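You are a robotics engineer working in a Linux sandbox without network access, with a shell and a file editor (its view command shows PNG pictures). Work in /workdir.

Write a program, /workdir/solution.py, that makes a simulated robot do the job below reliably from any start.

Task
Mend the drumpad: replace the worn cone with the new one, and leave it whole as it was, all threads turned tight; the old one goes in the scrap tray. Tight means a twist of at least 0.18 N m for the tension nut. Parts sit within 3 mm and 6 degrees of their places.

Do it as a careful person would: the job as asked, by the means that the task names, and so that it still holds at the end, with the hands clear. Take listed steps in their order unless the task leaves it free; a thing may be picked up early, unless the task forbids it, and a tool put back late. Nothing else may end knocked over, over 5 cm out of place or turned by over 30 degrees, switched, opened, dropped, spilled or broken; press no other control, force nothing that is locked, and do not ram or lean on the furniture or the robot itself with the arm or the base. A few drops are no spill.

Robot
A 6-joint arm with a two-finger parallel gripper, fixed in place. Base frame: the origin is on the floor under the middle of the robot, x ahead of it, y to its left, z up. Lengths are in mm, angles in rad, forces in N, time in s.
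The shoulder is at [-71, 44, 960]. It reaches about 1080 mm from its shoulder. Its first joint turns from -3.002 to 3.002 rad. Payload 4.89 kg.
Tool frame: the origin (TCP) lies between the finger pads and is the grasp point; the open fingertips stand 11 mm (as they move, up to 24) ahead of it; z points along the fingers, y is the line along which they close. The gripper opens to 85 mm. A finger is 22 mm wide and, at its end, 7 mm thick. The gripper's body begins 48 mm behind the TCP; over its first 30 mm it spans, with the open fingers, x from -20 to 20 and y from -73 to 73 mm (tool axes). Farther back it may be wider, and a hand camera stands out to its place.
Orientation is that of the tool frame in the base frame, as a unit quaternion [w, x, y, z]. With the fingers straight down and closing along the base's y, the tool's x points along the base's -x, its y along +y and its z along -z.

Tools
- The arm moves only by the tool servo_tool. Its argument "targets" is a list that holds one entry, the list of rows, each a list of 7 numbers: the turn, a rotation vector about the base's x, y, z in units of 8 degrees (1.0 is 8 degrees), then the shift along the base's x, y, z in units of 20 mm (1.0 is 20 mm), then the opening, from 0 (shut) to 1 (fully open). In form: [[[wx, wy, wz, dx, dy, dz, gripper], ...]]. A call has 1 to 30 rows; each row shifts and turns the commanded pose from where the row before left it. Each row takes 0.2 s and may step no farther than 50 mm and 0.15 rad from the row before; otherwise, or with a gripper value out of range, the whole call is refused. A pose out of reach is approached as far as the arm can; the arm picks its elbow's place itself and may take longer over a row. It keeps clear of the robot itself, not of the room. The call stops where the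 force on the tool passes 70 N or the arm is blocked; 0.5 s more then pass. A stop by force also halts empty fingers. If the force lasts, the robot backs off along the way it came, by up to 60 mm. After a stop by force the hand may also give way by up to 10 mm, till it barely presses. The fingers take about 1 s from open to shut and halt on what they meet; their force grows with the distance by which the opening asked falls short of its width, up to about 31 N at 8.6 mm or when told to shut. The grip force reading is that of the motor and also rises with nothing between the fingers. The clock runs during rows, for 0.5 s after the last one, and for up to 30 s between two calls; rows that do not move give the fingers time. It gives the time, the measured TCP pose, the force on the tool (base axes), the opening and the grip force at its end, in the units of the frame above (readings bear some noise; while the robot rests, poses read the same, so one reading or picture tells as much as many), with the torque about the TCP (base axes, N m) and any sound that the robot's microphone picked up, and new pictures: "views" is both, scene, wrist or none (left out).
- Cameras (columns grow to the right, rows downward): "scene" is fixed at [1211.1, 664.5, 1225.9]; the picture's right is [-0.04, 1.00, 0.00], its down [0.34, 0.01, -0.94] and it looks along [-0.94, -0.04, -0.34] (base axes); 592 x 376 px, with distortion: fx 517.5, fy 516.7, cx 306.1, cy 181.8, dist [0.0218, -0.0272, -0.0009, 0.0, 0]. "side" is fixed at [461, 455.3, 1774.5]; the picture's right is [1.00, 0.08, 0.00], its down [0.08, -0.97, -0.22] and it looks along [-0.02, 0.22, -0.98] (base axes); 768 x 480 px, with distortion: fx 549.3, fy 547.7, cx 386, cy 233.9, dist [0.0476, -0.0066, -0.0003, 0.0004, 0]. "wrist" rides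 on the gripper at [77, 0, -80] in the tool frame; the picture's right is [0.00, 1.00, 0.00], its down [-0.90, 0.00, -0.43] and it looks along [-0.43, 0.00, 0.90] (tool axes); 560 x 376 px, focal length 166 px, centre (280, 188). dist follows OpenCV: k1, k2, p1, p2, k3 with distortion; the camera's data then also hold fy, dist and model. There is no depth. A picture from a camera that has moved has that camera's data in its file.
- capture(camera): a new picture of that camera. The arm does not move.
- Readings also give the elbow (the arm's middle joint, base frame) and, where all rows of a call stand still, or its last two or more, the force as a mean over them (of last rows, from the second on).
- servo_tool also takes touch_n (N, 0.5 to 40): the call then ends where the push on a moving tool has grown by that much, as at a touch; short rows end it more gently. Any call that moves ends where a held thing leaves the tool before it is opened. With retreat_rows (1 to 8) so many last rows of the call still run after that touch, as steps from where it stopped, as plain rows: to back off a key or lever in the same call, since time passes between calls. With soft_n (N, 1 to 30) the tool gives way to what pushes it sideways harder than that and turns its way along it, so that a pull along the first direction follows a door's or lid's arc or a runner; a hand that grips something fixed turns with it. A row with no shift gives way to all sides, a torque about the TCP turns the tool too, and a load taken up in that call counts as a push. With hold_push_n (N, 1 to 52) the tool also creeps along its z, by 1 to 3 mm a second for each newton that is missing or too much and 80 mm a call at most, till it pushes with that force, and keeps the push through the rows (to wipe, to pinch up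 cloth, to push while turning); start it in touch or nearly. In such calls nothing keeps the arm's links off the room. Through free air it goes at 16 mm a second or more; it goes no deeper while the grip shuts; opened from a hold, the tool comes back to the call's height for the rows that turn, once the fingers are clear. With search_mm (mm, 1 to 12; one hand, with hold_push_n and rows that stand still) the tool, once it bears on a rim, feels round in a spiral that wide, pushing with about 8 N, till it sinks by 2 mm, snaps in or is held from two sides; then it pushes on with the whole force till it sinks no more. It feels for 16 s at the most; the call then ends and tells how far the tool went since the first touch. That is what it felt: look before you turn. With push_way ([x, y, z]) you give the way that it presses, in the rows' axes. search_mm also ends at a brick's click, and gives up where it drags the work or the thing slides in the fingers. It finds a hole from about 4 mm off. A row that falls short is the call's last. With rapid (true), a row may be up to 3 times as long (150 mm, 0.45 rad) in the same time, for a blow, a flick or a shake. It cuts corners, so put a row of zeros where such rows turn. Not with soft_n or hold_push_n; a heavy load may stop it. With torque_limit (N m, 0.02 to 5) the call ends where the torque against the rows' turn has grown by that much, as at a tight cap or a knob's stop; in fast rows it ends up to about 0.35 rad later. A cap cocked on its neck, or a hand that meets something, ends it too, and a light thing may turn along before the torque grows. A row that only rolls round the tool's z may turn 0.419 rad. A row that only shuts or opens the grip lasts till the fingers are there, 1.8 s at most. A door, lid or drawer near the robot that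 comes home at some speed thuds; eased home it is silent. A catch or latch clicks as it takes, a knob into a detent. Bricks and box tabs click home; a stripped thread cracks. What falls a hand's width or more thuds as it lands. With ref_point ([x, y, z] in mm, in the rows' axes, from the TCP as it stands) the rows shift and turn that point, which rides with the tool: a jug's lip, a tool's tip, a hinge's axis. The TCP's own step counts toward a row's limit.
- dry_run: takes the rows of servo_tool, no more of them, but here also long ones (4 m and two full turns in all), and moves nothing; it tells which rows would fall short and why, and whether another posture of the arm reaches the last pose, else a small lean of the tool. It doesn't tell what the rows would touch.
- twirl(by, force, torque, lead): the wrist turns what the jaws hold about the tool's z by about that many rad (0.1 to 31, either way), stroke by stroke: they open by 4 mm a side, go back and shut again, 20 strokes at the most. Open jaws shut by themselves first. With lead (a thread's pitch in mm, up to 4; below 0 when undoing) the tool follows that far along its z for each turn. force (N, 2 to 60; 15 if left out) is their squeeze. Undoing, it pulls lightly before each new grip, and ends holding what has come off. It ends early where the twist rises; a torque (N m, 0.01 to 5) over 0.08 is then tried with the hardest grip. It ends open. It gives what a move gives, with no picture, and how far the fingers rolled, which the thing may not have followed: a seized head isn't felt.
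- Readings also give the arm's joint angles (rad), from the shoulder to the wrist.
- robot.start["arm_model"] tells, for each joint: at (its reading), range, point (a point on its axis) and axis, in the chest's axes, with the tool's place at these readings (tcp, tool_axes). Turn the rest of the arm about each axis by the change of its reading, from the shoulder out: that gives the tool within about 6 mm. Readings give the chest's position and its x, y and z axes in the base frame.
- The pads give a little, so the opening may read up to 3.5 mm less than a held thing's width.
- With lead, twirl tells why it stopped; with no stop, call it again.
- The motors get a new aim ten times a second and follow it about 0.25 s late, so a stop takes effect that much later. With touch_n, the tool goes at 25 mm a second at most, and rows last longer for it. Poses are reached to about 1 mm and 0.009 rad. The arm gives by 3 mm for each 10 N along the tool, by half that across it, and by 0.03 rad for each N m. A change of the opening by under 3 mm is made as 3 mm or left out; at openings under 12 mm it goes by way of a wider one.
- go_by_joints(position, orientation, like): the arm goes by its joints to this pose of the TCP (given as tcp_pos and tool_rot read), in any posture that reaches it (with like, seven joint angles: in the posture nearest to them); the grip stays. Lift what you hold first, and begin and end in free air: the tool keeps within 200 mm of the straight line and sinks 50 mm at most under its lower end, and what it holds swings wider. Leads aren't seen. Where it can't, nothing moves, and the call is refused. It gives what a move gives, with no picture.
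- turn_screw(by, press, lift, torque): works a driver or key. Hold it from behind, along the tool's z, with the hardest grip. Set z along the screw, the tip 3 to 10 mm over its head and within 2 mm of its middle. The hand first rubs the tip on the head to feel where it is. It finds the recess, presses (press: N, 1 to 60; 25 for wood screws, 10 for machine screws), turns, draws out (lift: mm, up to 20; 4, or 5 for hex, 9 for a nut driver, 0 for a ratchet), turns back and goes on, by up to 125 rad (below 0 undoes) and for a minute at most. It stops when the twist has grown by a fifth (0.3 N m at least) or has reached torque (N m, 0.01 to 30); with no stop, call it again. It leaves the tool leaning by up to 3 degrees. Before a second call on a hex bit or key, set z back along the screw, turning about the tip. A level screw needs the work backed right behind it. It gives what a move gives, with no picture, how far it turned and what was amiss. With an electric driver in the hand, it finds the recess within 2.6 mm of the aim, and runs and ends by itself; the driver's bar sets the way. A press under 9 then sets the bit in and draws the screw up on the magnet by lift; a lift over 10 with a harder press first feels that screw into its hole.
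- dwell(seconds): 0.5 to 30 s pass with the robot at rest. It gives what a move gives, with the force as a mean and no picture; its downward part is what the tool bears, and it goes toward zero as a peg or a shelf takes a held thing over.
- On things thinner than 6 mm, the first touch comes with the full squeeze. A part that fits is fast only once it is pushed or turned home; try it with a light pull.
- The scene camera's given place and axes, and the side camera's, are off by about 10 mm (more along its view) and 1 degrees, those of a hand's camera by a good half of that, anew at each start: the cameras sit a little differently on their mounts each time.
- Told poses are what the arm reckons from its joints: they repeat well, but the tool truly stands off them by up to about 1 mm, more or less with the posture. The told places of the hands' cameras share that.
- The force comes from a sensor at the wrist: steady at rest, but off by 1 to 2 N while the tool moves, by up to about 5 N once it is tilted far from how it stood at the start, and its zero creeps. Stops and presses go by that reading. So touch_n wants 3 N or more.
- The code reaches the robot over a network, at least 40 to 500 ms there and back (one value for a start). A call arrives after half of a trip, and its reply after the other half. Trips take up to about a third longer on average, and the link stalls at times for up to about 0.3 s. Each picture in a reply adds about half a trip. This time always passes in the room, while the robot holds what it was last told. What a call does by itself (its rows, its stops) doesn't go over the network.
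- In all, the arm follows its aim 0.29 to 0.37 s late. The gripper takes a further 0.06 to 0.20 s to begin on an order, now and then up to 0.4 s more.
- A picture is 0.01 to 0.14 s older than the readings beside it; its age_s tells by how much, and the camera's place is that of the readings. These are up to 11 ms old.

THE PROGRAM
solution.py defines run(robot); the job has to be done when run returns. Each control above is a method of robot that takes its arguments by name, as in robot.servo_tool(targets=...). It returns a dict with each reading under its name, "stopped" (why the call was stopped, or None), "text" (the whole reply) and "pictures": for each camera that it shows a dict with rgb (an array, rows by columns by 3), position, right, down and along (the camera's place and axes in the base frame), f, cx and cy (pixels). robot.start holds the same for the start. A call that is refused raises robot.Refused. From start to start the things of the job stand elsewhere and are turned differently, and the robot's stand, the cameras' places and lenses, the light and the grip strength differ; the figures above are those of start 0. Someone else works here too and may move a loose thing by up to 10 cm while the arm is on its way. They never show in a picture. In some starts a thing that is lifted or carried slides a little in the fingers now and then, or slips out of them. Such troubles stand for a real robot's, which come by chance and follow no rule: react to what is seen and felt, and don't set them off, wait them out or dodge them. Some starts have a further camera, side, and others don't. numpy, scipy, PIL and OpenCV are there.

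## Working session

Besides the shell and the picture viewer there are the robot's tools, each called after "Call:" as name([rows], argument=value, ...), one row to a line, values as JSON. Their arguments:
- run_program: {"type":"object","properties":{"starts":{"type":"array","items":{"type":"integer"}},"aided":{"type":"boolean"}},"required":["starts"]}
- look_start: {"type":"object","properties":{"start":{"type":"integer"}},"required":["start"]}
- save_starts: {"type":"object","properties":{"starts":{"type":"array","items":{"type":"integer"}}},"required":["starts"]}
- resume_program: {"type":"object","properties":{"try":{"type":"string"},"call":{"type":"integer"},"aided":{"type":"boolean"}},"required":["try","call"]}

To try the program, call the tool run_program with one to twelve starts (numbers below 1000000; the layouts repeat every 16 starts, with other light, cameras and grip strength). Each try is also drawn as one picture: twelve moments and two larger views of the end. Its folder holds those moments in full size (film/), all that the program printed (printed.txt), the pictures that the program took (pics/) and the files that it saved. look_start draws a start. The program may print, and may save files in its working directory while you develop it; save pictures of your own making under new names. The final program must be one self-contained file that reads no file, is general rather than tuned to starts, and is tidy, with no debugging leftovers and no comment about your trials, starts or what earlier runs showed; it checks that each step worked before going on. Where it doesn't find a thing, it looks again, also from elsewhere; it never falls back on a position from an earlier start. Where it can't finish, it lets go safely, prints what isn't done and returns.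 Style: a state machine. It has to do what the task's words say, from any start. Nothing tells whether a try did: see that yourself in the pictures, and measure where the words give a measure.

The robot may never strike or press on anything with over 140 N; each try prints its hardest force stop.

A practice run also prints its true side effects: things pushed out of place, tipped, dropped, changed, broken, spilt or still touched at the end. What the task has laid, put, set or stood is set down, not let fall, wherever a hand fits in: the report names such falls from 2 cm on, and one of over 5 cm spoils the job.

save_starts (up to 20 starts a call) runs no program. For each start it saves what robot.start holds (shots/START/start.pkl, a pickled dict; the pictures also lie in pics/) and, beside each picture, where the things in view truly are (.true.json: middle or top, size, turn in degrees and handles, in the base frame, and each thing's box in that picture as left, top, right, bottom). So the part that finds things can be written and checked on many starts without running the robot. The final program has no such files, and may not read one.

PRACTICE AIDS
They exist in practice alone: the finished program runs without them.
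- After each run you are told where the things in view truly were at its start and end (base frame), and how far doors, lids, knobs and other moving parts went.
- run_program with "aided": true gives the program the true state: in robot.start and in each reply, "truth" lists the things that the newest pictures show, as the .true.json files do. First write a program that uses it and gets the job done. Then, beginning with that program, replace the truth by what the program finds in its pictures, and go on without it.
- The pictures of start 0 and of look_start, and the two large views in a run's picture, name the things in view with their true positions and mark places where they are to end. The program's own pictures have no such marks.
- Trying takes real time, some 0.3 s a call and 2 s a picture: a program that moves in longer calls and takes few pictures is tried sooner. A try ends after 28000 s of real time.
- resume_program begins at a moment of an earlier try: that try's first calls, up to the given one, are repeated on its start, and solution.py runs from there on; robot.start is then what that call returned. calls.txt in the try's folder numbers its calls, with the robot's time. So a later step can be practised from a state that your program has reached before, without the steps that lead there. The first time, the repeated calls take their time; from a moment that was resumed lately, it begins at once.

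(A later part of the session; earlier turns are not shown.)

```bash
cd /workdir; sed -n 1,480p src/h_job.py
```

```text
# ---------------------------------------------------------------- the job

class Job:
    """The state machine. Each state does one step, checks it and names the next state.

    An errand names a thing and the state that delivers it once it is in the hand. Trouble leads to the state
    "recover", which has the thing put aside or looked for, so that the errand can begin anew.
    """

    def __init__(self, robot):
        self.robot, self.arm = robot, Arm(robot)
        self.errands = [(name, "put_aside") for name in NUTS] + [("bench", "take_stock"), ("stack", "park_part")]
        self.errands += [("worn cone", "scrap_cone"), ("new cone", "seat_cone"), ("stack", "fit_part")]
        self.errands += [(name, "start_nut") for name in NUTS[::-1]] + [("bench", "take_stock")]
        self.drum_leads, self.drum_foot, self.first_view, self.first_looks = [], None, None, []
        self.mount, self.bench = np.zeros(6), None
        self.turns = dict.fromkeys(NUTS, 0.0)
        self.missing, self.put_off, self.just_found, self.vain_searches = {}, {}, None, 0
        self.failed_grips, self.drags, self.waited = [], [], []
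        self.held, self.grasp, self.pad_height, self.stack_aside = None, None, None, None

    # ------------------------------------------------------------ moving and looking

    def view(self):
        picture = self.robot.capture(camera="wrist")["pictures"]["wrist"]
        return View(picture, self.mount, self.arm.width)

    def over_table(self, place, axes, opening):
        """How far the hand stays above the table at a pose, apart from the fingers' ends."""
        hand = hand_points(opening)
        return place[2] + (hand[hand[:, 2] < -20] @ axes[2]).min() - self.bench.table - 6

    def room(self, place, axes, opening, skip=(), ducking=False):
        """How far the hand and the wrist are from the nearest thing at a pose."""
        bench, housings = self.bench, self.arm.housings(place, axes)
        wrist_room = np.minimum(bench.gaps(housings), np.maximum(housings[:, 2] - bench.table, -bench.inset(housings))) - 70
        hand_room = bench.gaps(place + hand_points(opening) @ axes.T, skip, ducking)
        return min(hand_room.min(), wrist_room.min(), self.over_table(place, axes, opening))

    def clear(self, place, axes):
        load_room = self.bench.gaps(self.load_at(place, axes).points()).min() if self.held else np.inf
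        return load_room > 16 and self.room(place, axes, max(self.arm.width, self.arm.opening)) > 9

    def travel(self, goal, axes):
        """Goes up, across and down to a pose, and carries a load no higher than it has to."""
        arm = self.arm
        pivot = self.grasp[0] if self.held else np.zeros(3)
        stops = [(arm.aim, arm.aim_axes), (goal, axes)]
        if length(goal[:2] - arm.aim[:2]) > 6 or length(turn_between(arm.aim_axes, axes)) > 0.2:
            lowest = CARRY_HEIGHT if self.held and not self.missing else TRAVEL_HEIGHT
            for z in self.bench.table + np.arange(lowest, SAFE_HEIGHT + 60, 10):
                tops = [(arm.within_reach(at(place, z), way) if place[2] < z else place, way) for place, way in stops]
                if all(self.clear(*pose) for pose in tops + arm.line(*tops, 12.0, pivot)):
                    break
            else:
                raise Trouble("the hand has no free way")
            stops[1:1] = [top for top, stop in zip(tops, stops) if top[0][2] > stop[0][2]]
        poses = []
        for start, end in zip(stops, stops[1:]):
            poses += arm.line(start, end, 35.0, pivot) + [end] * (0 if end is stops[-1] else 2)
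        arm.follow(poses)

    def look_from(self, xy, height, wrist):
        arm = self.arm
        arm.opening = arm.opening if self.held else 85.0
        axes = attitude(arm.heading_for(xy, wrist))
        place = arm.within_reach(self.bench.point(xy, height), axes)
        while not self.clear(place, axes) and place[2] < self.bench.table + SAFE_HEIGHT:
            place = arm.within_reach(place + at(-8 * unit(self.bench.back), 8.0), axes)
        self.travel(place, axes)
        return self.view()

    def look_round(self, xy, height, wrists=(-1.57, 1.57)):
        return [self.look_from(xy, height, wrist) for wrist in sorted(wrists, reverse=bool(self.arm.wrist > 0))]

    def confirm(self, thing, views, half):
        """A thing as the views show it close to its pose, or None. What is hidden counts as being there."""
        views = [view for view in views if not self.bench.hides(thing, view)]
        if not views:
            return thing
        seen, score = thing.adjusted(views, half, half / 16)
        self.note("confirm", thing.name, len(views), seen.middle - thing.middle, score)
        return seen if score > thing.FAINT and np.abs(seen.middle - thing.middle).max() < 0.9 * half else None

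    def feel_top(self, top, span):
        """The height at which the shut fingers meet a thing's top, within a span of where it is expected."""
        arm = self.arm
        arm.settle(top + UP * (fingertips(0) + span), arm.aim_axes, 1.0)
        touched = arm.feel(top[2] + fingertips(0) - span, 3.5, 1.2)
        z = arm.place[2] - fingertips(0)
        arm.move(arm.aim + UP * 30)
        if not touched:
            raise Trouble("the fingers feel nothing where something should be")
        return z

    # ------------------------------------------------------------ holding

    def load_at(self, place, axes):
        return self.held.posed(place + axes @ self.grasp[0], axes @ self.grasp[1])

    def hand_for(self, load, grasp=None):
        """The pose of the hand that has a thing at a pose. A grasp is the thing's pose in the tool frame."""
        offset, own_axes = grasp or self.grasp
        axes = load.axes @ own_axes.T
        return load.middle - axes @ offset, axes

    def hold(self, thing):
        self.bench.remove(thing.name)
        self.turns.pop(thing.name, None)
        self.held, self.grasp = thing, ((thing.middle - self.arm.place) @ self.arm.axes, self.arm.axes.T @ thing.axes)

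    def check_grip(self):
        if not self.arm.holds() or self.head_slipped():
            raise Trouble("the %s left the fingers" % ("head" if self.head_slipped() else self.held.name))

    def head_slipped(self):
        return isinstance(self.held, Stack) and self.arm.holds() and self.arm.width < HOOP_RADIUS - RIM_BORE - 2.5

    def lower(self, place, axes, back):
        """Takes the open hand down to a grip from some way back."""
        self.arm.settle(place + back, axes)
        if self.arm.feel(place[2], 6.0, 4.5, back):
            raise Trouble("the fingers met something on their way down")
        self.arm.trust_reading()
        self.arm.settle(place, axes, 0.6)

    def carry(self, load, above):
        """Takes the held thing to some way above a pose."""
        place, axes = self.hand_for(load)
        self.travel(self.arm.within_reach(place + UP * above, axes, 2.0), axes)
        self.check_grip()

    def sink(self, z):
        """Lowers the held thing to a height of the hand; says whether it ended at a touch. A jolt at the outset is none."""
        start = self.arm.place[2]
        touched = self.arm.feel(z, 3.5, 1.2)
        if touched and self.arm.place[2] > start - 1:
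            touched = self.arm.feel(z, 3.5, 1.2)
        self.check_grip()
        return touched

    def set_down(self, load, above, below):
        """Lowers the held thing until it touches, and says how far above the expected height that was."""
        place, axes = self.hand_for(load)
        self.arm.settle(place + UP * above, axes, 0.4)
        touched = self.sink(place[2] - below)
        self.note("down", load.name, touched, self.arm.place - place, self.arm.width)
        if not touched:
            raise Trouble("nothing bears the %s" % self.held.name)
        return self.arm.place[2] - place[2]

    def release(self, thing, opening, rise):
        self.arm.grip(opening)
        self.held = None
        self.bench.put(thing)
        self.arm.trust_reading()
        self.arm.move(self.arm.within_reach(self.arm.aim + UP * rise, self.arm.aim_axes, 2.0), step=15.0)

    # ------------------------------------------------------------ getting to know the bench

    def find_drum(self):
        arm = self.arm
        if not self.drum_leads:
            places = grid(arm.base, 1100, 4.0)
            cameras = [View(picture) for name, picture in self.robot.start["pictures"].items() if name != "wrist"]
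            score = sum(ndimage.maximum_filter(ring_score(view, places, USUAL_TABLE + 73), 13) for view in cameras)
            score = ndimage.uniform_filter(score, 13) * (length(places - arm.base) > arm.STAND_RADIUS)
            for _ in range(4):
                self.drum_leads.append(peak(score, places)[0])
                score *= length(places - self.drum_leads[-1]) > 150
        near = self.drum_leads.pop(0)
        arm.opening = 85.0
        radius, z = max(length(arm.place[:2] - arm.base), 530.0), max(arm.place[2], USUAL_TABLE + SAFE_HEIGHT)
        arm.move(arm.within_reach(at(arm.place, z), arm.aim_axes))
        arm.move(arm.within_reach(at(arm.base + radius * unit(bearing(arm.place[:2] - arm.base)), z), arm.aim_axes))
        stand = arm.base + min(radius, 750.0) * unit(bearing(near - arm.base))
        arm.swing(at(stand, z), attitude(arm.heading_for(stand, -np.pi / 2)))
        self.mount = np.zeros(6)
        self.first_view = self.view()
        middle, score = find_spot(self.first_view, near, USUAL_TABLE + MESH_HEIGHT, 140)
        if score < 0.3:
            raise Trouble("the drum is not in view")
        self.drum_leads.insert(0, middle)
        self.drum_foot = at(middle, USUAL_TABLE)
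        return "measure_drum"

    def measure_drum(self):
        arm, foot = self.arm, self.drum_foot
        home = arm.homeward(foot)
        self.first_looks = []
        for way, offset, height, wrist in ((0, 40, 320, -1.57), (0, 40, 320, 1.57), (1.57, 90, 205, 1.57),
                                           (0, -25, 160, 0.0), (-1.57, 90, 205, -1.57), (0, 60, 175, -2.6)):
            xy = foot[:2] + offset * unit(home + way)
            axes = attitude(arm.heading_for(xy, wrist))
            arm.move(arm.within_reach(at(xy, foot[2] + height), axes), axes)
            self.first_looks.append((arm.place, arm.axes, self.view()))
        views = [look[2] for look in self.first_looks]
        fit = DrumFit(views, foot)
        self.note("drum", fit.values, fit.support(0), fit.support(3, 4, 5))
        if fit.support(0) < 0.3 or fit.support(3, 4, 5) < 0.9:
            raise Trouble("the drum's outline is not clear")
        top = min((ring[0] for ring in fit.rings(fit.values)[3:]), key=lambda top: length(top[:2] - arm.base))
        arm.opening = 0.0
        arm.move(top + UP * 60, attitude(arm.heading_for(top, -2.6)))
        fit.set_table(self.feel_top(top, 20.0) - NUT_TOP)
        self.mount = fit.values[:6]
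        self.first_view.remount(self.mount)
        bench = self.bench = Bench(fit, [self.first_view] + views)
        self.note("bench", bench.table, bench.foot, bench.slant, bench.left, bench.front, bench.right)
        for thing in (bench.seat, bench.in_cup(Cone("worn cone", "ochre")), *(bench.on_stud(name, 0.0) for name in NUTS)):
            bench.put(thing)
        for thing in (Tray("tray", bench.point(bench.centre)), Cone("new cone", "blue").resting(bench.point(bench.centre))):
            found, score = self.sightings(thing, views[:2])[0]
            self.note("first", found.name, found.middle, score)
            bench.put(found)
            if score < thing.CLEAR:
                self.lose(found)
        return "choose"

    def sightings(self, thing, views):
        """Poses that a thing may have, each with its score, the best first."""
        rises = np.arange(0.0, 70.0 if self.vain_searches else 1.0, 12.0)
        found = [self.bench.recognise(thing, views, place, half, rises) for place, half in self.bench.leads(thing, views)]
        possible = [(pose, score) for pose, score in found if not self.bench.rules_out(pose)]
        return sorted(possible + [(thing, -1.0)], key=lambda sighting: -sighting[1])

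    def look_past_known(self, xy, height, wrists):
        """Views without the outlines of the things whose places are known."""
        views = self.look_round(xy, height, wrists)
        for view, thing in product(views, self.bench.things.values()):
            if isinstance(thing, Nut):
                view.edges[view.cover(thing.points())] = 0.0
            if not (isinstance(thing, Cone) and self.bench.hides(thing, view)):
                view.erase(thing.strokes(view))
        return views

    def changed_places(self):
        """Looks once more from where the drum was measured, for places that show something new."""
        views, marks = [], []
        self.arm.opening = 85.0
        for place, axes, before in self.first_looks:
            self.travel(place, axes)
            self.arm.settle(place, axes)
            views.append(self.view())
            marks.append(self.bench.changes(before, views[-1]))
        return self.bench.peaks(views, marks, 4)[:3]

    def hints(self, thing):
        """Places that are worth a close look, as they turn up in views from where a thing was and from elsewhere."""
        bench, wrists = self.bench, np.array([-1.57, 1.57]) + 0.5 * self.vain_searches
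        for index, xy in enumerate((thing.middle[:2], bench.beside(-150, -20), bench.beside(20, -110), bench.beside(140, 30))):
            views = self.look_past_known(xy, SEARCH_HEIGHT - 30 * self.vain_searches, wrists)
            yield from [(rough.middle, 15) for rough, score in self.sightings(thing, views)[:2] if score > thing.CLEAR / 2]
            if index == 0 and isinstance(thing, Nut) and not self.held:
                yield from [(xy, 15) for xy in self.changed_places()]
        if isinstance(thing, Nut) and self.vain_searches != 1:
            yield from [(xy, 42) for xy in sorted(bench.nooks(), key=lambda xy: length(xy - thing.middle[:2]))]

    def back_on_stud(self, nut):
        """Whether a nut that was lost near its stud sits on it, as the fingers feel."""
        if length(nut.middle[:2] - self.bench.studs[nut.name]) > 60 or nut.middle[2] < self.bench.table + HOOP_TOP:
            return False
        lean, low, high = self.stroke(nut.name)
        self.reach_nut(nut.name, lean, np.clip(self.arm.wrist, low, high))
        self.arm.grip(0.0)
        width = self.arm.width
        self.arm.grip(TURNING_OPENING)
        self.arm.move(self.arm.aim + UP * 16)
        return abs(width - 2 * NUT_RADIUS) < 3

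    def search(self):
        bench, thing = self.bench, next(iter(self.missing.values()))
        if isinstance(thing, Nut) and not self.held and not self.vain_searches and self.back_on_stud(thing):
            self.turns[thing.name] = THREAD_LENGTH / PITCH
            return self.found(bench.on_stud(thing.name, THREAD_LENGTH))
        for xy, half in self.hints(thing):
            place = bench.floor(xy) if isinstance(thing, Piece) else bench.point(xy)
            views = self.look_past_known(place, TRAVEL_HEIGHT + 30 * isinstance(thing, Round), (-2.1, 0.0, 2.1))
            found, score = bench.recognise(thing, views, place, half, np.arange(0.0, 70.0 if self.vain_searches else 20.0, 6.0))
            if isinstance(thing, Nut) and len(open_views := [view for view in views if not bench.hides(found, view)]) == 2:
                found, score = found.recognised(open_views, bench.floor(found.middle), 5)
            self.note("close", found.middle, found.tilt, found.way, score)
            if score > thing.CLEAR * (1 - 0.07 * self.vain_searches) and not bench.rules_out(found):
                return self.found(found)
        print("The %s is nowhere to be seen." % thing.name)
        bench.decoys, self.vain_searches = [], self.vain_searches + 1
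        if self.vain_searches < 3:
            return "search"
        return "put_off_nut" if isinstance(thing, Nut) and thing.name not in self.put_off else "give_up"

    def put_off_nut(self):
        """Leaves a nut that isn't found to the end, when there is less on the table to hide it."""
        name = next(iter(self.missing))
        self.put_off[name], self.vain_searches = self.missing.pop(name), 0
        self.errands = [errand for errand in self.errands if errand[0] != name] + [(name, "start_nut")]
        return "choose"

    def take_stock(self):
        """Checks that the loose things on the table are still where they were left."""
        bench = self.bench
        loose = [thing for thing in bench.things.values()
                 if length(thing.middle[:2] - bench.centre) > SHELL_RADIUS and thing.name not in self.turns]
        views = self.look_round(np.mean([thing.middle for thing in loose], axis=0), SEARCH_HEIGHT)
        for thing in loose:
            if not self.confirm(thing, views, 6):
                self.lose(thing)
        return self.done()

    # ------------------------------------------------------------ keeping track

    def known(self, name):
        return self.held if self.held and self.held.name == name else self.bench.things.get(name)

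    def lose(self, thing):
        self.bench.remove(thing.name)
        self.turns.pop(thing.name, None)
        self.missing.update((part.name, part) for part in thing.parts())
        return "choose"

    def found(self, thing):
        bench = self.bench
        del self.missing[thing.name]
        bench.put(bench.settled(thing) if isinstance(thing, Round) else thing)
        self.just_found, self.vain_searches = thing.name, 0
        if thing.name == "head" and "hoop" in self.missing:
            self.missing["hoop"] = Hoop(thing.middle, thing.axes)
        if "head" in bench.things and "hoop" in bench.things and bench.things["hoop"].sits_at(bench.things["head"]):
            bench.remove("head")
            hoop = bench.remove("hoop")
            bench.put(bench.settled(Stack(hoop.middle, hoop.axes)))
        return "choose"

    def done(self):
        del self.errands[0]
        return "choose"

    def scrapped(self):
        return self.bench.things["tray"].contains(self.bench.things["worn cone"].middle)

    def choose(self):
        if self.missing:
            return "search"
        if not self.errands:
            if self.scrapped():
                return "withdraw"
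            self.errands.append(("worn cone", "scrap_cone"))
        if self.held and self.errands[0] == (self.held.name, "park_part"):
            return "park_part"
        self.errands = [errand for errand in self.errands if errand[0] not in ("head", "hoop")]
        if self.errands[0][0] == "stack" and not self.known("stack"):
            self.errands.insert(0, self.toward_stack())
        name, delivery = self.errands[0]
        if self.held or name == "bench":
            return delivery
        thing = self.known(name)
        if not thing:
            return self.lose(self.put_off[name])
        if name == "stack" and (self.bench.lies_flat(thing) if delivery == "park_part" else thing.sits_at(self.bench.seat)):
            return self.done()
        if isinstance(thing, Round):
            return "make_room" if delivery == "park_part" else "take_part"
        if name in self.turns:
            return "undo_nut" if delivery == "put_aside" else "drive_nut"
        if delivery == "scrap_cone" and self.scrapped():
            return self.done()
        if thing.resting_tilt() and delivery != "put_aside":
            self.errands.insert(0, (name, "put_aside"))
        return "take_piece"

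    # ------------------------------------------------------------ loose nuts and cones

    def holds_on(self, piece, side, best_lean):
        """Ways to take a piece: the point between the pads, the heading, a flaw, the opening and the leans, the best first.

        A piece that lies in a tight place may be taken in other ways than by its sides, just to get it out.
        """
        leans = ((best_lean,) if best_lean else ()) + piece.HOLDS[piece.resting_tilt()][3]
        any_lean = 0.0, -0.3, 0.3, -0.5, 0.5, -0.7, 0.7
        for opening in piece.OPENING, piece.OPENING - 10:
            if piece.lies():
                yield side, piece.way + np.pi, 0, opening, leans
                yield side, piece.way, 5, opening, [lean for lean in leans if lean > -0.4]
            else:
                yield from [(side, heading, 0, opening, leans) for heading in self.arm.heading_for(side, np.arange(-14, 15) * 0.2)]
        if piece.lies():
            for change, more in product(piece.OTHER_TURNS, (6, -2)):
                yield at(piece.middle, side[2]), piece.way + change, 14, piece.OPENING + more, any_lean
        if piece.lies() and isinstance(piece, Nut):
            for change, height in product((0.0, np.pi), (5.0, 0.0)):
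                yield piece.point(height) + UP * 3, piece.way + change, 13 - height, 28.0, any_lean

    def way_in(self, piece, place, axes, opening, skip):
        """The room at a grip and the way back from it: straight up, or along the fingers from under what sits on the drum."""
        above = piece.points()[:, 2].max() + 6 - place[2] - (hand_points(opening) @ axes[2]).min()
        ways = [(self.room(place, axes, opening, skip), UP * above)]
        if ways[0][0] < 2 and abs(lean_of(axes)) > 0.25:
            back = -48 * axes[:, 2]
            ways.append((min(self.room(place + back * part, axes, opening, skip, part < 1) for part in (0, 0.25, 0.5, 1)), back))
        return max(ways, key=lambda way: way[0])

    def grips(self, piece, best_lean=None):
        """Grips on a piece: the merit, the pose of the hand, its opening, its way back and the piece as the hand sees it."""
        arm, bench = self.arm, self.bench
        height, between_pads = piece.HOLDS[piece.resting_tilt()][:2]
        inward = at(bench.centre - piece.middle[:2], 0.0)
        in_shell = length(inward) < SHELL_RADIUS and piece.middle[2] < bench.table + HEAD_FOOT
        in_cup, off_wall = in_shell and length(inward) < 5, 0.13 * inward * in_shell
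        skip = piece.name, "shunned", "cup" if in_cup else ""
        for target, heading, flaw, opening, leans in self.holds_on(piece, piece.point(height) + UP * 4.5 * in_cup, best_lean):
            between_jaws = target + at(np.linspace(-0.5, 0.5, 15)[:, None] * opening * unit(heading + np.pi / 2), 0.0)
            if bench.gaps(between_jaws, skip, True).min() < -0.5:
                continue
            as_seen = piece.posed(piece.middle, turn(UP * (0.0 if piece.lies() else heading - piece.way)) @ piece.axes)
            for lean in leans:
                axes = leaning(heading, lean)
                place = target + off_wall - axes @ between_pads
                place[2] = max(place[2], bench.floor(piece.middle)[2] + 1.2 - (hand_points(25.0) @ axes[2]).min())
                if arm.reaches(place, axes, 45) and (way := self.way_in(piece, place, axes, opening, skip))[0] > -3:
                    room, back = way
                    flaws = flaw + 14 * abs(lean - leans[0]) + 0.7 * abs(opening - piece.OPENING)
                    flaws += 25 * repeats(self.failed_grips, place, axes) + 0.2 * abs(arm.wrist_for(place, axes) - arm.wrist)
                    yield min(room, 14) + 6 * min(room - 2, 0) - flaws, place, axes, opening, back, as_seen

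    def free_shifts(self, piece):
        """The shifts that take a piece no deeper among other things, each with how open the place is at which it ends."""
        bench, points, skip = self.bench, piece.points(), (piece.name, "shunned")

        def crowding(shift):
            return np.maximum(3 - bench.gaps(points + shift, skip, True), 0).sum()

        def openness(end):
            around = np.minimum(bench.gaps(circle(end, 30.0, all_round(12)), skip), 50).mean()
            return around + min(bench.inset(end), 70) + min(self.arm.reach_left(end, attitude(0.0)), 40)

        for shift in at(32 * unit(piece.way + all_round(12)), 0.0):
            gain = openness(piece.middle + shift) - openness(piece.middle)
            if gain > -3 and max(crowding(shift * part) for part in np.arange(1, 7) / 6) < crowding(0.0) + 4:
                yield shift, gain

    def bearings_on(self, piece):
        """Poses in which the shut fingertips bear on a piece, with where across them they touch, their room and the way back."""
        for crest, wrist, lean in product(piece.crests(), np.arange(-14, 15) * 0.2, np.arange(-5, 5) * 0.17):
            axes = leaning(self.arm.heading_for(crest, wrist), lean)
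            for edge in (11 * np.sign(lean),) if lean else (0, -8, 8):
                place = crest - axes @ (edge, 0.0, fingertips(0))
                if self.arm.reaches(place, axes, 45):
                    yield place, axes, edge, *self.way_in(piece, place, axes, 0.0, (piece.name, "shunned"))

    def way_out(self, piece):
        """The pose of the hand, its way back and the shift with which the fingertips draw a piece into the open, or None."""
        bearings, ways, skip = sorted(self.bearings_on(piece), key=lambda way: -way[3])[:150], [], (piece.name, "shunned")
        for (shift, gain), (place, axes, edge, room, back) in product(self.free_shifts(piece), bearings):
            if room > -3.5 and self.arm.reaches(place + shift, axes, 45):
                room_at_end = self.way_in(piece, place + shift, axes, 0.0, skip)[0]
                room = min(room, self.room(place + shift / 2, axes, 0.0, skip, True), room_at_end)
                rolls = piece.lies() and abs(shift @ piece.axes[:, 1]) > 0.8 * length(shift)
                merit = gain + 6 * rolls + 0.4 * edge * axes[:, 0] @ shift / length(shift) + place[2] / 2 - 12 * abs(lean_of(axes))
                merit += min(room, 5) + 6 * min(room - 1, 0) - 15 * repeats(self.drags, piece.middle, axes)
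                ways += [(merit, place, axes, back, shift)] * int(room > -3.5)
        return max(ways, key=lambda way: way[0])[1:] if ways else None

    def drag_piece(self):
        arm, piece = self.arm, self.bench.things[self.errands[0][0]]
        place, axes, back, shift = self.way_out(piece)
        print("The %s is hard to get at and is drawn into the open." % piece.name)
        self.note("drag", piece.middle, piece.way, shift, lean_of(axes), back, place[2] - self.bench.table)
        self.drags.append((piece.middle, axes))
        self.failed_grips, arm.opening, arm.wary_moves = [], 0.0, 1
        self.travel(place + UP * 5 + back, axes)
        arm.settle(place + UP * 5 + back, axes, 1.0)
        if not arm.feel(place[2] + 5, 6.0, 4.5, back) and not arm.feel(place[2] - 6, 3.5, 1.2):
            raise Trouble("the fingers don't feel the %s" % piece.name)
        self.note("touched", arm.place - place)
        if arm.place[2] < place[2] + 5:
            arm.send([arm.row(-UP * 2)] + [arm.row(shift / 14)] * 14, touch_n=12)
            self.note("dragged", arm.place - place, arm.stopped, arm.reply["wrist_force"])
        arm.move(arm.aim + UP * 6)
        arm.move(arm.within_reach(arm.aim + back, arm.aim_axes, 2.0), step=10.0)
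```

```bash
cd /workdir; sed -n 480,990p src/h_job.py
```

```text
        arm.move(arm.within_reach(arm.aim + back, arm.aim_axes, 2.0), step=10.0)
        return self.lose(piece.posed(piece.middle + shift / 3, piece.axes))

    def can_wait(self, piece):
        """Whether a piece is a nut on the table close by the drum, with the hoop still to come off."""
        by_drum = length(piece.middle[:2] - self.bench.centre) < 130 and self.bench.floor(piece.middle)[2] == self.bench.table
        return isinstance(piece, Nut) and by_drum and piece.name not in self.waited and ("stack", "park_part") in self.errands

    def wait_for_room(self):
        errand = self.errands.pop(0)
        print("The %s is hard to get at and waits until the hoop is off." % errand[0])
        self.errands.insert(self.errands.index(("stack", "fit_part")), errand)
        self.waited.append(errand[0])
        self.failed_grips = []
        return "choose"

    def take_piece(self):
        arm, (name, delivery) = self.arm, self.errands[0]
        piece = self.bench.things[name]
        grips = list(self.grips(piece, self.stroke(name)[0] if delivery == "start_nut" else None))
        tries = sum(length(place - piece.middle) < 45 for place, _ in self.failed_grips)
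        stuck = tries > 1 or all(grip[0] < piece.POOR_GRIP for grip in grips)
        if stuck and self.can_wait(piece):
            return "wait_for_room"
        if stuck and (piece.lies() or not grips) and len(self.drags) < MOST_DRAGS and self.way_out(piece):
            return "drag_piece"
        if not grips:
            self.bench.decoys.append(piece)
            raise Trouble("the hand has no room at the %s" % name)
        merit, place, axes, arm.opening, back, piece = max(grips, key=lambda grip: grip[0])
        self.note("grip", name, merit, lean_of(axes), piece.tilt, arm.opening, back)
        self.failed_grips.append((place, axes))
        arm.wary_moves = max(arm.wary_moves, int(merit < -8))
        self.travel(place + back, axes)
        arm.settle(place + back, axes, 1.0)
        if name != self.just_found:
            seen = self.confirm(piece, [self.view()], 4)
            if not seen:
                return self.lose(piece)
            place, piece = place + (seen.middle - piece.middle) / 2, piece.posed((seen.middle + piece.middle) / 2, piece.axes)
        self.just_found = None
        self.lower(place, axes, back)
        arm.grip(piece.SQUEEZE)
        if not arm.holds():
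            self.bench.decoys.append(piece)
        widths = piece.HOLDS[piece.resting_tilt()][2] if piece.is_held_well(place, axes) else piece.OTHER_WIDTHS
        if not arm.holds() or np.min(np.abs(np.subtract(arm.width, widths))) > 4.5:
            raise Trouble("the grip on the %s reads %.1f mm" % (name, arm.width))
        self.failed_grips, self.bench.decoys = [], []
        self.hold(piece.posed(piece.middle - arm.axes[:, 1] * ((piece.middle - arm.place) @ arm.axes[:, 1]), piece.axes))
        arm.move(arm.aim + back, step=7.0)
        self.check_grip()
        return delivery

    def ways_to_put(self, place, tilt, least_room, skip=()):
        """Poses in which the held piece can be let go at a place, the best first."""
        ways = []
        for way in all_round(30):
            load = self.held.resting(place, tilt, way)
            pose = self.hand_for(load)
            room = self.room(*pose, self.held.OPENING, skip) if self.arm.reaches(*pose, 50) else -np.inf
            if room > least_room:
                ways.append((0.5 * abs(self.arm.wrist_for(*pose) - self.arm.wrist) - min(room, 16), load))
        return [load for _, load in sorted(ways, key=lambda way: way[0])]

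    def upright_at(self, place, skip=()):
        ways = self.ways_to_put(place, 0.0, -3, skip)
        if not ways:
            raise Trouble("the hand has no room to put the %s" % self.held.name)
        return ways[0]

    def spot_aside(self):
        """The pose in which to let the held piece go on the table, and the pose in which it comes to rest there.

        The piece ends upright if this grip allows it, and else so that the next grip gets further.
        """
        bench, piece = self.bench, self.held
        places, gaps = bench.spots(18, 32)
        cost = length(places - self.arm.place[:2]) / 8 - np.minimum(gaps, 36) - np.minimum(bench.inset(places), 70) / 3
        if ("stack", "park_part") in self.errands and self.known("stack"):
            self.stack_aside = self.stack_aside or self.place_aside(self.known("stack"))
        if ("stack", "park_part") in self.errands and self.stack_aside:
            cost += 100 * (length(places - self.stack_aside.middle[:2]) < 150)
        turnable = piece.is_held_well(*self.hand_for(piece))
        for tilt in [tilt for tilt in piece.LET_GO_TILTS if turnable and tilt < piece.tilt - 0.3] + [piece.resting_tilt()]:
            if self.over_table(*self.hand_for(piece.resting(bench.point(bench.centre), tilt)), piece.OPENING) > 8:
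                for xy in places[np.argsort(cost)][:300:2]:
                    for load in self.ways_to_put(bench.point(xy), tilt, 8)[:6]:
                        at_rest = load.resting(bench.point(xy), load.resting_tilt(), load.way)
                        if not load.resting_tilt() or any(grip[0] > 9 for grip in self.grips(at_rest)):
                            return load, at_rest
        raise Trouble("the table has no room for the %s" % piece.name)

    def put_aside(self):
        load, at_rest = self.spot_aside()
        self.note("aside", load.name, (load.middle[:2] - self.bench.centre) @ self.bench.frame, load.tilt, lean_of(self.hand_for(load)[1]))
        self.carry(load, 28.0)
        intruder = self.bench.intruder(self.view(), self.bench.point(load.middle))
        self.note("intruder", intruder and intruder.name)
        if intruder:
            self.lose(intruder)
            raise Trouble("the %s has been moved" % intruder.name)
        self.set_down(load, 16.0, 8.0)
        self.release(at_rest, load.OPENING, 45.0)
        seen = self.confirm(at_rest, [self.view()], 8)
        if seen:
            self.bench.put(seen)
        else:
            self.lose(at_rest)
        return "choose" if at_rest.resting_tilt() else self.done()

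    def scrap_cone(self):
        tray = self.bench.things["tray"]
        load = self.upright_at(tray.middle + UP * TRAY_FLOOR)
        self.carry(load, 60.0)
        if not self.confirm(tray, [self.view()], 8) and self.just_found != "tray":
            return self.lose(tray)
        self.just_found = None
        if self.set_down(load, 34.0, 8.0) > 16:
            raise Trouble("something is in the cone's way")
        self.release(load, load.OPENING, 55.0)
        return self.done() if self.confirm(load, [self.view()], 8) else self.lose(load)

    def seat_cone(self):
        arm, bench = self.arm, self.bench
        load = self.upright_at(bench.point(bench.centre, CUP_FLOOR), ("cup",))
        self.carry(load, 40.0)
        fingers_on_cup = 6 + 4 * abs(lean_of(arm.aim_axes))
        for offset in ((0, 0), *(2.0 * unit(load.way + all_round(4)[[0, 2, 1, 3]]))):
            if self.set_down(load.posed(load.middle + at(offset, 0.0), load.axes), 18.0, 6.0) < fingers_on_cup:
                break
            arm.move(arm.aim + UP * 8)
        else:
            raise Trouble("the cone does not go into its cup")
        self.release(load, load.OPENING, 42.0)
        tip = load.point(2 * load.half)
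        arm.opening = 0.0
        self.travel(tip + UP * 45, attitude(arm.heading_for(tip, arm.wrist)))
        high_by = self.feel_top(tip, 12.0) - tip[2]
        self.note("cone top", high_by)
        if abs(high_by) > 2.5:
            raise Trouble("the cone does not sit in its cup")
        return self.done()

    # ------------------------------------------------------------ nuts on their studs

    def turning_pose(self, name, lean, wrist):
        place = self.bench.point(self.bench.studs[name], TURNING_HEIGHT)
        return place, leaning(self.arm.heading_for(place, wrist), lean)

    def stroke(self, name, leans=(0.0, 0.14, 0.2, 0.28, 0.36)):
        """The lean and the range of the last joint with which a nut is turned fastest."""
        wrists, plans, skip = np.arange(-20, 21) * 0.1425, [], (name, "stack", "shell")
        for lean in leans:
            poses = [self.turning_pose(name, lean, wrist) for wrist in wrists]
            fine = [self.arm.reaches(*pose, 16) and self.room(*pose, TURNING_OPENING, skip) > 9 for pose in poses]
            for (run,) in ndimage.find_objects(ndimage.label(fine)[0]):
                low, high = wrists[run][[0, -1]]
                plans.append(((high - low) / (3 + (high - low) * (2.8 if lean else 1.0)) - 0.1 * abs(lean), lean, low, high))
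        if not plans or max(plans)[0] < 0.1:
            raise Trouble("the hand can't turn at the %s" % name)
        return max(plans)[1:]

    def reach_nut(self, name, lean, wrist):
        """Puts the open fingers round a nut, with the last joint at an angle."""
        arm = self.arm
        place, axes = self.turning_pose(name, lean, wrist)
        if length(arm.place - place) < 8 and abs(lean_of(arm.axes) - lean) < 0.04:
            arm.roll(wrist - arm.wrist, place[2] - arm.aim[2], first=[arm.grip_row(TURNING_OPENING)])
            if arm.stopped:
                raise Trouble("the hand can't turn back")
            arm.trust_reading()
            if length((arm.place - place) * (1, 1, 0.4)) > 0.6 or length(split(arm.axes)[1] - split(axes)[1]) > 0.012:
                arm.settle(place, axes)
        else:
            arm.grip(max(arm.width, TURNING_OPENING))
            arm.opening = TURNING_OPENING
            self.travel(arm.within_reach(place + UP * 30, axes, 2.0), axes)
            self.lower(place, axes, UP * (20.0 + self.turns.get(name, THREAD_LENGTH / PITCH) * PITCH))

    def twist_nut(self, name, wrist, torque_limit):
        """Grips a nut and turns it along its thread until the last joint is at an angle; says whether it went all the way."""
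        arm, start = self.arm, self.arm.wrist
        first = [arm.grip_row(0.0)] + [arm.row(-UP * 0.8)] * int(wrist > start)
        ran = arm.roll(wrist - start, (start - wrist) / TAU * PITCH, first=first, torque_limit=torque_limit)
        if abs(arm.width - 2 * NUT_RADIUS) > 3:
            raise Trouble("the grip on the %s reads %.1f mm" % (name, arm.width))
        self.turns[name] += (start - arm.wrist) / TAU
        return ran

    def undo_nut(self):
        arm, name = self.arm, self.errands[0][0]
        lean, low, high = self.stroke(name)
        self.note("stroke", name, lean, low, high)
        while self.turns[name] * PITCH < 2.2 * THREAD_LENGTH:
            self.reach_nut(name, lean, high)
            if not self.twist_nut(name, low, 1.0):
                raise Trouble("the %s does not turn" % name)
            z = arm.place[2]
            if self.turns[name] * PITCH > THREAD_LENGTH - 0.1 and not arm.feel(z + 6, 6.0, 1.2):
                self.hold(self.bench.on_stud(name, THREAD_LENGTH + arm.place[2] - z))
                arm.feel(z + 16, 12.0, 2.5)
                self.check_grip()
                return "put_aside"
        raise Trouble("the %s does not come off" % name)

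    def start_nut(self):
        arm, name = self.arm, self.held.name
        lean = round(lean_of(self.hand_for(self.held)[1]), 2)
        lean, low, high = self.stroke(name, (lean if abs(lean) > 0.05 else 0.0,))
        axes = self.turning_pose(name, lean, low)[1]
        load = self.bench.on_stud(name, THREAD_LENGTH)
        load = load.posed(load.middle, axes @ self.grasp[1])
        self.carry(load, 24.0)
        if self.set_down(load, 16.0, 5.0) > 4:
            arm.send([arm.row()] * 5, hold_push_n=8, search_mm=4, push_way=(-UP).tolist())
            arm.aim = arm.place.copy()
            self.note("searched", arm.place - self.hand_for(load)[0])
            self.check_grip()
            if arm.place[2] - self.hand_for(load)[0][2] > 4:
                raise Trouble("the %s does not find its stud" % name)
        self.held, self.turns[name] = None, THREAD_LENGTH / PITCH
        self.bench.put(load)
        self.twist_nut(name, min(arm.wrist + 1.3, high), 0.1)
        return "drive_nut"

    def drive_nut(self):
        name = self.errands[0][0]
        lean, low, high = self.stroke(name)
        while self.turns[name] > -2.5:
            self.reach_nut(name, lean, low)
            if not self.twist_nut(name, high, 0.1):
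                self.note("seated", self.turns[name], self.arm.twist)
                if self.turns[name] < 1:
                    return "tighten_nut"
                print("The %s binds before its seat and comes off again." % name)
                self.errands.insert(0, (name, "put_aside"))
                return "choose"
        raise Trouble("the %s does not reach its seat" % name)

    def tighten_nut(self):
        """Turns a seated nut on in small steps. Where the fingers slip before the full twist, a lasting lesser one will do."""
        arm, name = self.arm, self.errands[0][0]
        lean, low, high = self.stroke(name)
        self.reach_nut(name, lean, np.clip(arm.wrist - 0.3, low, max(low, high - 1.2)))
        arm.rest()
        idle, start, twists = arm.twist, arm.wrist, [0.0]
        arm.grip(0.0)
        while twists[-1] < TIGHT and arm.wrist < min(start + 1.2, high):
            if not arm.roll(np.clip((TIGHT + 0.03 - twists[-1]) / 1.3, 0.04, 0.14), pace=0.07):
                raise Trouble("the hand is stopped at the %s" % name)
            twists.append(idle - arm.twist)
        self.note("twist", arm.wrist - start, idle, np.array(twists), arm.squeeze)
        if twists[-1] < TIGHT and np.sum(np.greater(twists, TIGHT_ENOUGH)) < 3:
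            self.turns[name] -= (arm.wrist - start) / TAU
            return "drive_nut"
        self.turns[name] = 0.0
        self.release(self.bench.on_stud(name, 0.0), TURNING_OPENING, 22.0)
        return self.done()

    # ------------------------------------------------------------ the hoop and the head

    def pinch_room(self, part, grasp, skip=(), rise=48.0):
        place, axes = self.hand_for(part, grasp)
        if abs(self.arm.wrist_for(place, axes)) > 2.7 or not self.arm.reaches(place, axes, rise):
            return -np.inf
        return self.room(place, axes, PINCH_OPENING, (part.name, *self.turns, *skip))

    def drum_seat(self, part, grasp):
        """The pose on the drum at which a grasp has room, the one from before if it has, or None."""
        seats = (part.posed(self.bench.seat.middle, turn(UP * third) @ self.bench.seat.axes) for third in THIRDS)
        return next((seat for seat in seats if self.pinch_room(seat, grasp, ("head", "hoop"), 60.0) > 1), None)

    def pinch_for(self, part):
        """The grasp on a part, or None: the present one, or one with room where the part is and, if it can be, on the drum."""
        if part is self.held:
            return self.grasp
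        options = [(-np.inf, None)]
        for grasp, flaw in part.pinches():
            if (room := self.pinch_room(part, grasp)) > 1:
                pose, seat = self.hand_for(part, grasp), self.drum_seat(part, grasp)
                flaws = 16 * flaw + 9 * repeats(self.failed_grips, *pose)
                flaws += 2 * abs(wrap(seat.way - self.bench.back)) if seat else 14
                options.append((min(room, 8) + self.arm.reach_left(*pose) / 100 - flaws, grasp))
        return max(options, key=lambda option: option[0])[1]

    def turned_free(self, part, grasp, middle, skip, spare):
        """A level pose of a part at a place, turned so that it and the hand have room to spare, also for a new grasp. Or None."""
        gaps, rise = self.bench.gaps, 48 + 6 * spare
        for change in sorted(all_round(24) - np.pi, key=abs):
            pose = part.posed(middle, turn(UP * (self.bench.back + change)))
            if (self.pinch_room(pose, grasp, skip, rise) > spare and gaps(pose.ears(), skip).min(initial=99) > EAR_RADIUS + spare
                    and gaps(pose.points(), skip).min() > 2
                    and any(self.pinch_room(pose, anew, skip, rise) > spare for anew, _ in pose.pinches())):
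                return pose
        return None

    def place_aside(self, part):
        """The pose in which a part is laid aside: at a free place, or at one that can be cleared, or else at a tight one."""
        bench, grasp = self.bench, self.pinch_for(part)
        if not grasp:
            raise Trouble("the hand has no room at the %s" % part.name)
        skips = [(part.name,)] + [(part.name, "new cone", *NUTS)] * (part is not self.held)
        for (inset, spare), skip in product(((50, 12), (25, 4)), skips):
            places, gaps = bench.spots(HOOP_RADIUS, inset, skip, not part.MESH)
            cost = length(places - bench.centre) / 15 - np.minimum(gaps, 25) - np.minimum(bench.inset(places), 105) / 4
            for xy in places[np.argsort(cost)]:
                if pose := self.turned_free(part, grasp, bench.laid(part, xy, 0.0).middle, skip, spare):
                    return pose
        raise Trouble("the table has no room for the %s" % part.name)

    def seat_for(self, part):
        """The pose in which a part is fitted: on the drum, but the hoop alone on the head. None if that can't be done."""
        bench, head, grasp = self.bench, self.known("head"), self.pinch_for(part)
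        if not grasp:
            return None
        if part.name == "hoop" and not head.sits_at(bench.seat):
            return self.turned_free(part, grasp, head.middle, ("head", "hoop"), 4) if bench.lies_flat(head) else None
        return self.drum_seat(part, grasp)

    def toward_stack(self):
        """The next errand toward having the hoop on the head again."""
        head, hoop = self.known("head"), self.known("hoop")
        if hoop is self.held:
            return "hoop", "fit_part" if self.seat_for(hoop) else "park_part"
        return "head" if head is self.held or self.bench.lies_flat(hoop) and not self.seat_for(hoop) else "hoop", "fit_part"

    def make_room(self):
        self.stack_aside = self.place_aside(self.known(self.errands[0][0]))
        in_way = [name for name, thing in self.bench.things.items() if isinstance(thing, Piece) and self.stack_aside.covers(thing)]
        self.note("part aside", (self.stack_aside.middle[:2] - self.bench.centre) @ self.bench.frame, str(in_way))
        self.errands[:0] = [(name, "put_aside") for name in in_way]
        return "choose" if in_way else "take_part"

    def see_held_part(self):
        """Measures how a part hangs in the hand: it can sag between the pads and slide round its own axis."""
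        arm, views, (heading, sag) = self.arm, [self.view()], split(self.grasp[1])
        load, pads = self.load_at(arm.place, arm.axes), arm.place + arm.axes @ PADS
        lever = 0.0, np.copysign(np.mean(load.WALL), self.grasp[0][1]), self.pad_height
        sags = arm.axes @ turn(at(grid(sag, 0.3, 0.0075).reshape(-1, 2), 0.0))
        middles, axes = pads + sags @ lever, sags @ attitude(heading)
        clearest = np.argmax(load.outline_scores(views, middles, axes))
        seeds = [load.posed(middles[index], axes[index]) for index in (len(sags) // 2, clearest)]
        seen, support = max((seed.fitted(views, [0.3, 0.3, 0.6, 0.02, 0.02], pads) for seed in seeds), key=lambda found: found[1])
        seen = seen.with_ears(views)
        self.note("held part", seen.middle - load.middle, turn_between(load.axes, seen.axes), support)
        if support > 0.7 * seen.CLEAR:
            self.hold(seen)
        else:
            arm.wary_moves = 4

    def take_part(self):
        arm, part = self.arm, self.known(self.errands[0][0])
        grasp = self.pinch_for(part)
        if not grasp:
            raise Trouble("the hand has no room at the %s" % part.name)
        place, axes = self.hand_for(part, grasp)
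        self.note("pinch", np.degrees(wrap(bearing(place - part.middle) - part.way)), self.pinch_room(part, grasp), bool(self.drum_seat(part, grasp)), part.tilt)
        arm.opening = PINCH_OPENING
        self.travel(place - axes[:, 2] * 24, axes)
        views = [self.view()]
        seen, support = part.adjusted(views, 8, 1.0)[0].fitted(views, [4, 4, 0.3, 0.003, 0.003])
        self.note("part seen", seen.middle - part.middle, seen.way - part.way, support, seen.match(views))
        if support < part.CLEAR:
            return self.lose(part)
        place, axes = self.hand_for(seen, grasp)
        self.failed_grips.append((place, axes))
        self.lower(place, axes, -axes[:, 2] * 18)
        arm.grip(0.0)
        if not seen.fits_grip(arm.width):
            raise Trouble("the grip on the %s reads %.1f mm" % (seen.name, arm.width))
        self.hold(seen)
        self.pad_height = (PADS - grasp[0]) @ grasp[1][:, 2]
        if arm.feel(place[2] + 36 + 100 * seen.tilt, 14.0, 3.0):
            print("The %s sticks and is taken anew." % seen.name)
            self.sink(place[2])
            return self.let_go(seen)
        self.failed_grips = []
        self.check_grip()
        self.see_held_part()
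        arm.move(*self.hand_for(seen.posed(seen.middle + UP * (42 + 100 * seen.tilt), turn(UP * seen.way))), step=6.0)
        self.check_grip()
        self.see_held_part()
        return self.lose(self.known("head")) if part.name == "hoop" else self.errands[0][1]

    def let_go(self, part):
        """Opens the pinch and measures where the part has come to rest."""
        self.release(part, PINCH_OPENING, 30.0)
        views = [self.look_from(part.middle, TRAVEL_HEIGHT, self.arm.wrist)]
        seen, support = part.adjusted(views, 12, 1.0)[0].parts()[-1].fitted(views, [4, 4, 4, 0.05, 0.05])
        seen = seen.with_ears(views)
        self.note("let go", seen.middle - part.middle, turn_between(part.axes, seen.axes), support)
        if support < seen.CLEAR:
            return self.lose(part)
        self.bench.put(self.bench.settled(part.posed(seen.middle, seen.axes)))
        return "choose"

    def park_part(self):
        load = self.place_aside(self.held)
        self.carry(load, 30.0)
        if self.set_down(load, 22.0, 14.0) > 14:
            raise Trouble("something is in the %s's way" % load.name)
        return self.let_go(load)

    def over_studs(self, seat):
        """Lowers a part onto its seat and says how far above it that ended.

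        Just past the studs' tops the part swivels about its nearest ear, so that the far ears find their studs.
        """
        arm, (place, axes) = self.arm, self.hand_for(seat)
        arm.settle(place + UP * 27, axes, 0.4, 0.006)
        if not self.sink(place[2] + 17):
            pivot = min([*seat.ears(), seat.middle], key=lambda point: length(point - place))
            parts = np.arange(1, 25) / 24
            swivels = turn(UP * 0.024 * np.sin(2 * TAU * parts)[:, None])
            arm.send(arm.rows_through([(pivot + swivel @ (arm.aim - pivot) - UP * 6 * part, swivel @ arm.aim_axes)
                                       for part, swivel in zip(parts, swivels)]), touch_n=15)
            self.note("swivelled", arm.place - place, arm.stopped, arm.reply["wrist_force"], arm.reply["wrist_torque"])
            self.sink(place[2] - 8)
        self.note("down", seat.name, True, arm.place - place, arm.width)
        return arm.place[2] - place[2]

    def fit_part(self):
        seat = self.seat_for(self.held)
        if not seat:
            raise Trouble("the hand has no room to fit the %s" % self.held.name)
        finger_on_rim = RIM_TOP - PINCH_HEIGHT + fingertips(0) if seat.name == "hoop" else 0.0
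        for shift in ((0.0, 0.0), *(1.3 * unit(seat.way + THIRDS))):
            self.carry(seat, 42.0)
            self.see_held_part()
            if self.over_studs(seat.posed(seat.middle + at(shift, 0.0), seat.axes)) < finger_on_rim + 3:
                state = self.let_go(seat)
                return self.lose(self.known("head")) if seat.name == "hoop" else state
        raise Trouble("the %s does not go on" % seat.name)

    # ------------------------------------------------------------ trouble and the end

    def free_hand(self):
        """Backs off upward, with the fingers opened unless they carry something that comes along."""
        arm, z = self.arm, self.arm.place[2]
        arm.rest()
        if self.held and arm.holds():
            arm.feel(z + 28, 15.0, 4.0)
            if not arm.stopped or arm.place[2] > z + 4:
                return
        arm.grip(max(arm.width + 14, arm.opening))
        arm.feel(z + 28, 15.0, 4.0)

    def may_have_moved(self, name):
        return name in self.bench.things and abs(self.turns.get(name, np.inf)) > 1

    def recover(self):
        arm, held = self.arm, self.held
        if held and arm.holds() and not self.head_slipped() and self.errands[0][1] in ("put_aside", "park_part"):
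            self.bench.shun(self.load_at(arm.place, arm.axes).middle)
        arm.wary_moves = 4 if held or arm.stopped else 0
        self.free_hand()
        if self.bench is None:
            return "find_drum"
        if self.head_slipped():
            head, self.held = self.load_at(arm.place, arm.axes).parts()
            self.lose(head)
            self.see_held_part()
        elif held and arm.holds():
            errand = held.name, "park_part" if isinstance(held, Round) else "put_aside"
            if self.errands[0] != errand:
                self.errands.insert(0, errand)
            elif isinstance(held, Round) and self.errands[1][0] in ("stack", "head", "hoop"):
                del self.errands[0]
        elif held:
            self.lose(self.load_at(arm.place, arm.axes))
            self.held = None
        elif not self.missing and self.errands and self.may_have_moved(self.errands[0][0]):
            self.lose(self.bench.things[self.errands[0][0]])
            self.errands.insert(0, ("bench", "take_stock"))
        return "choose"

    def give_up(self):
        """Says what is left to do, sets what the hand holds down on whatever is under it, and backs off."""
        print("Not done:", "; ".join("%s: %s" % (name, delivery.replace("_", " ")) for name, delivery in self.errands))
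        with suppress(Trouble, self.robot.Refused):
            if self.held and self.arm.holds():
                self.arm.feel(self.bench.table + 15, 4.0, 3.0)
            self.held = None
            self.free_hand()

    def withdraw(self):
        self.look_from(self.bench.beside(-60, -80), SAFE_HEIGHT, 0.0)
        print("The drumpad is mended.")

    def note(self, *what):
        print(*what)

    def work(self, state="find_drum"):
        steps = troubles = 0
        while state:
            steps += 1
            if steps > MOST_STEPS or troubles > MOST_TROUBLES:
                state = "give_up"
            try:
                state = getattr(self, state)()
            except (Trouble, ValueError, self.robot.Refused) as trouble:
                print("Trouble in %s: %s." % (state, trouble))
                state, troubles = "recover", troubles + 1


def run(robot):
    Job(robot).work()
```

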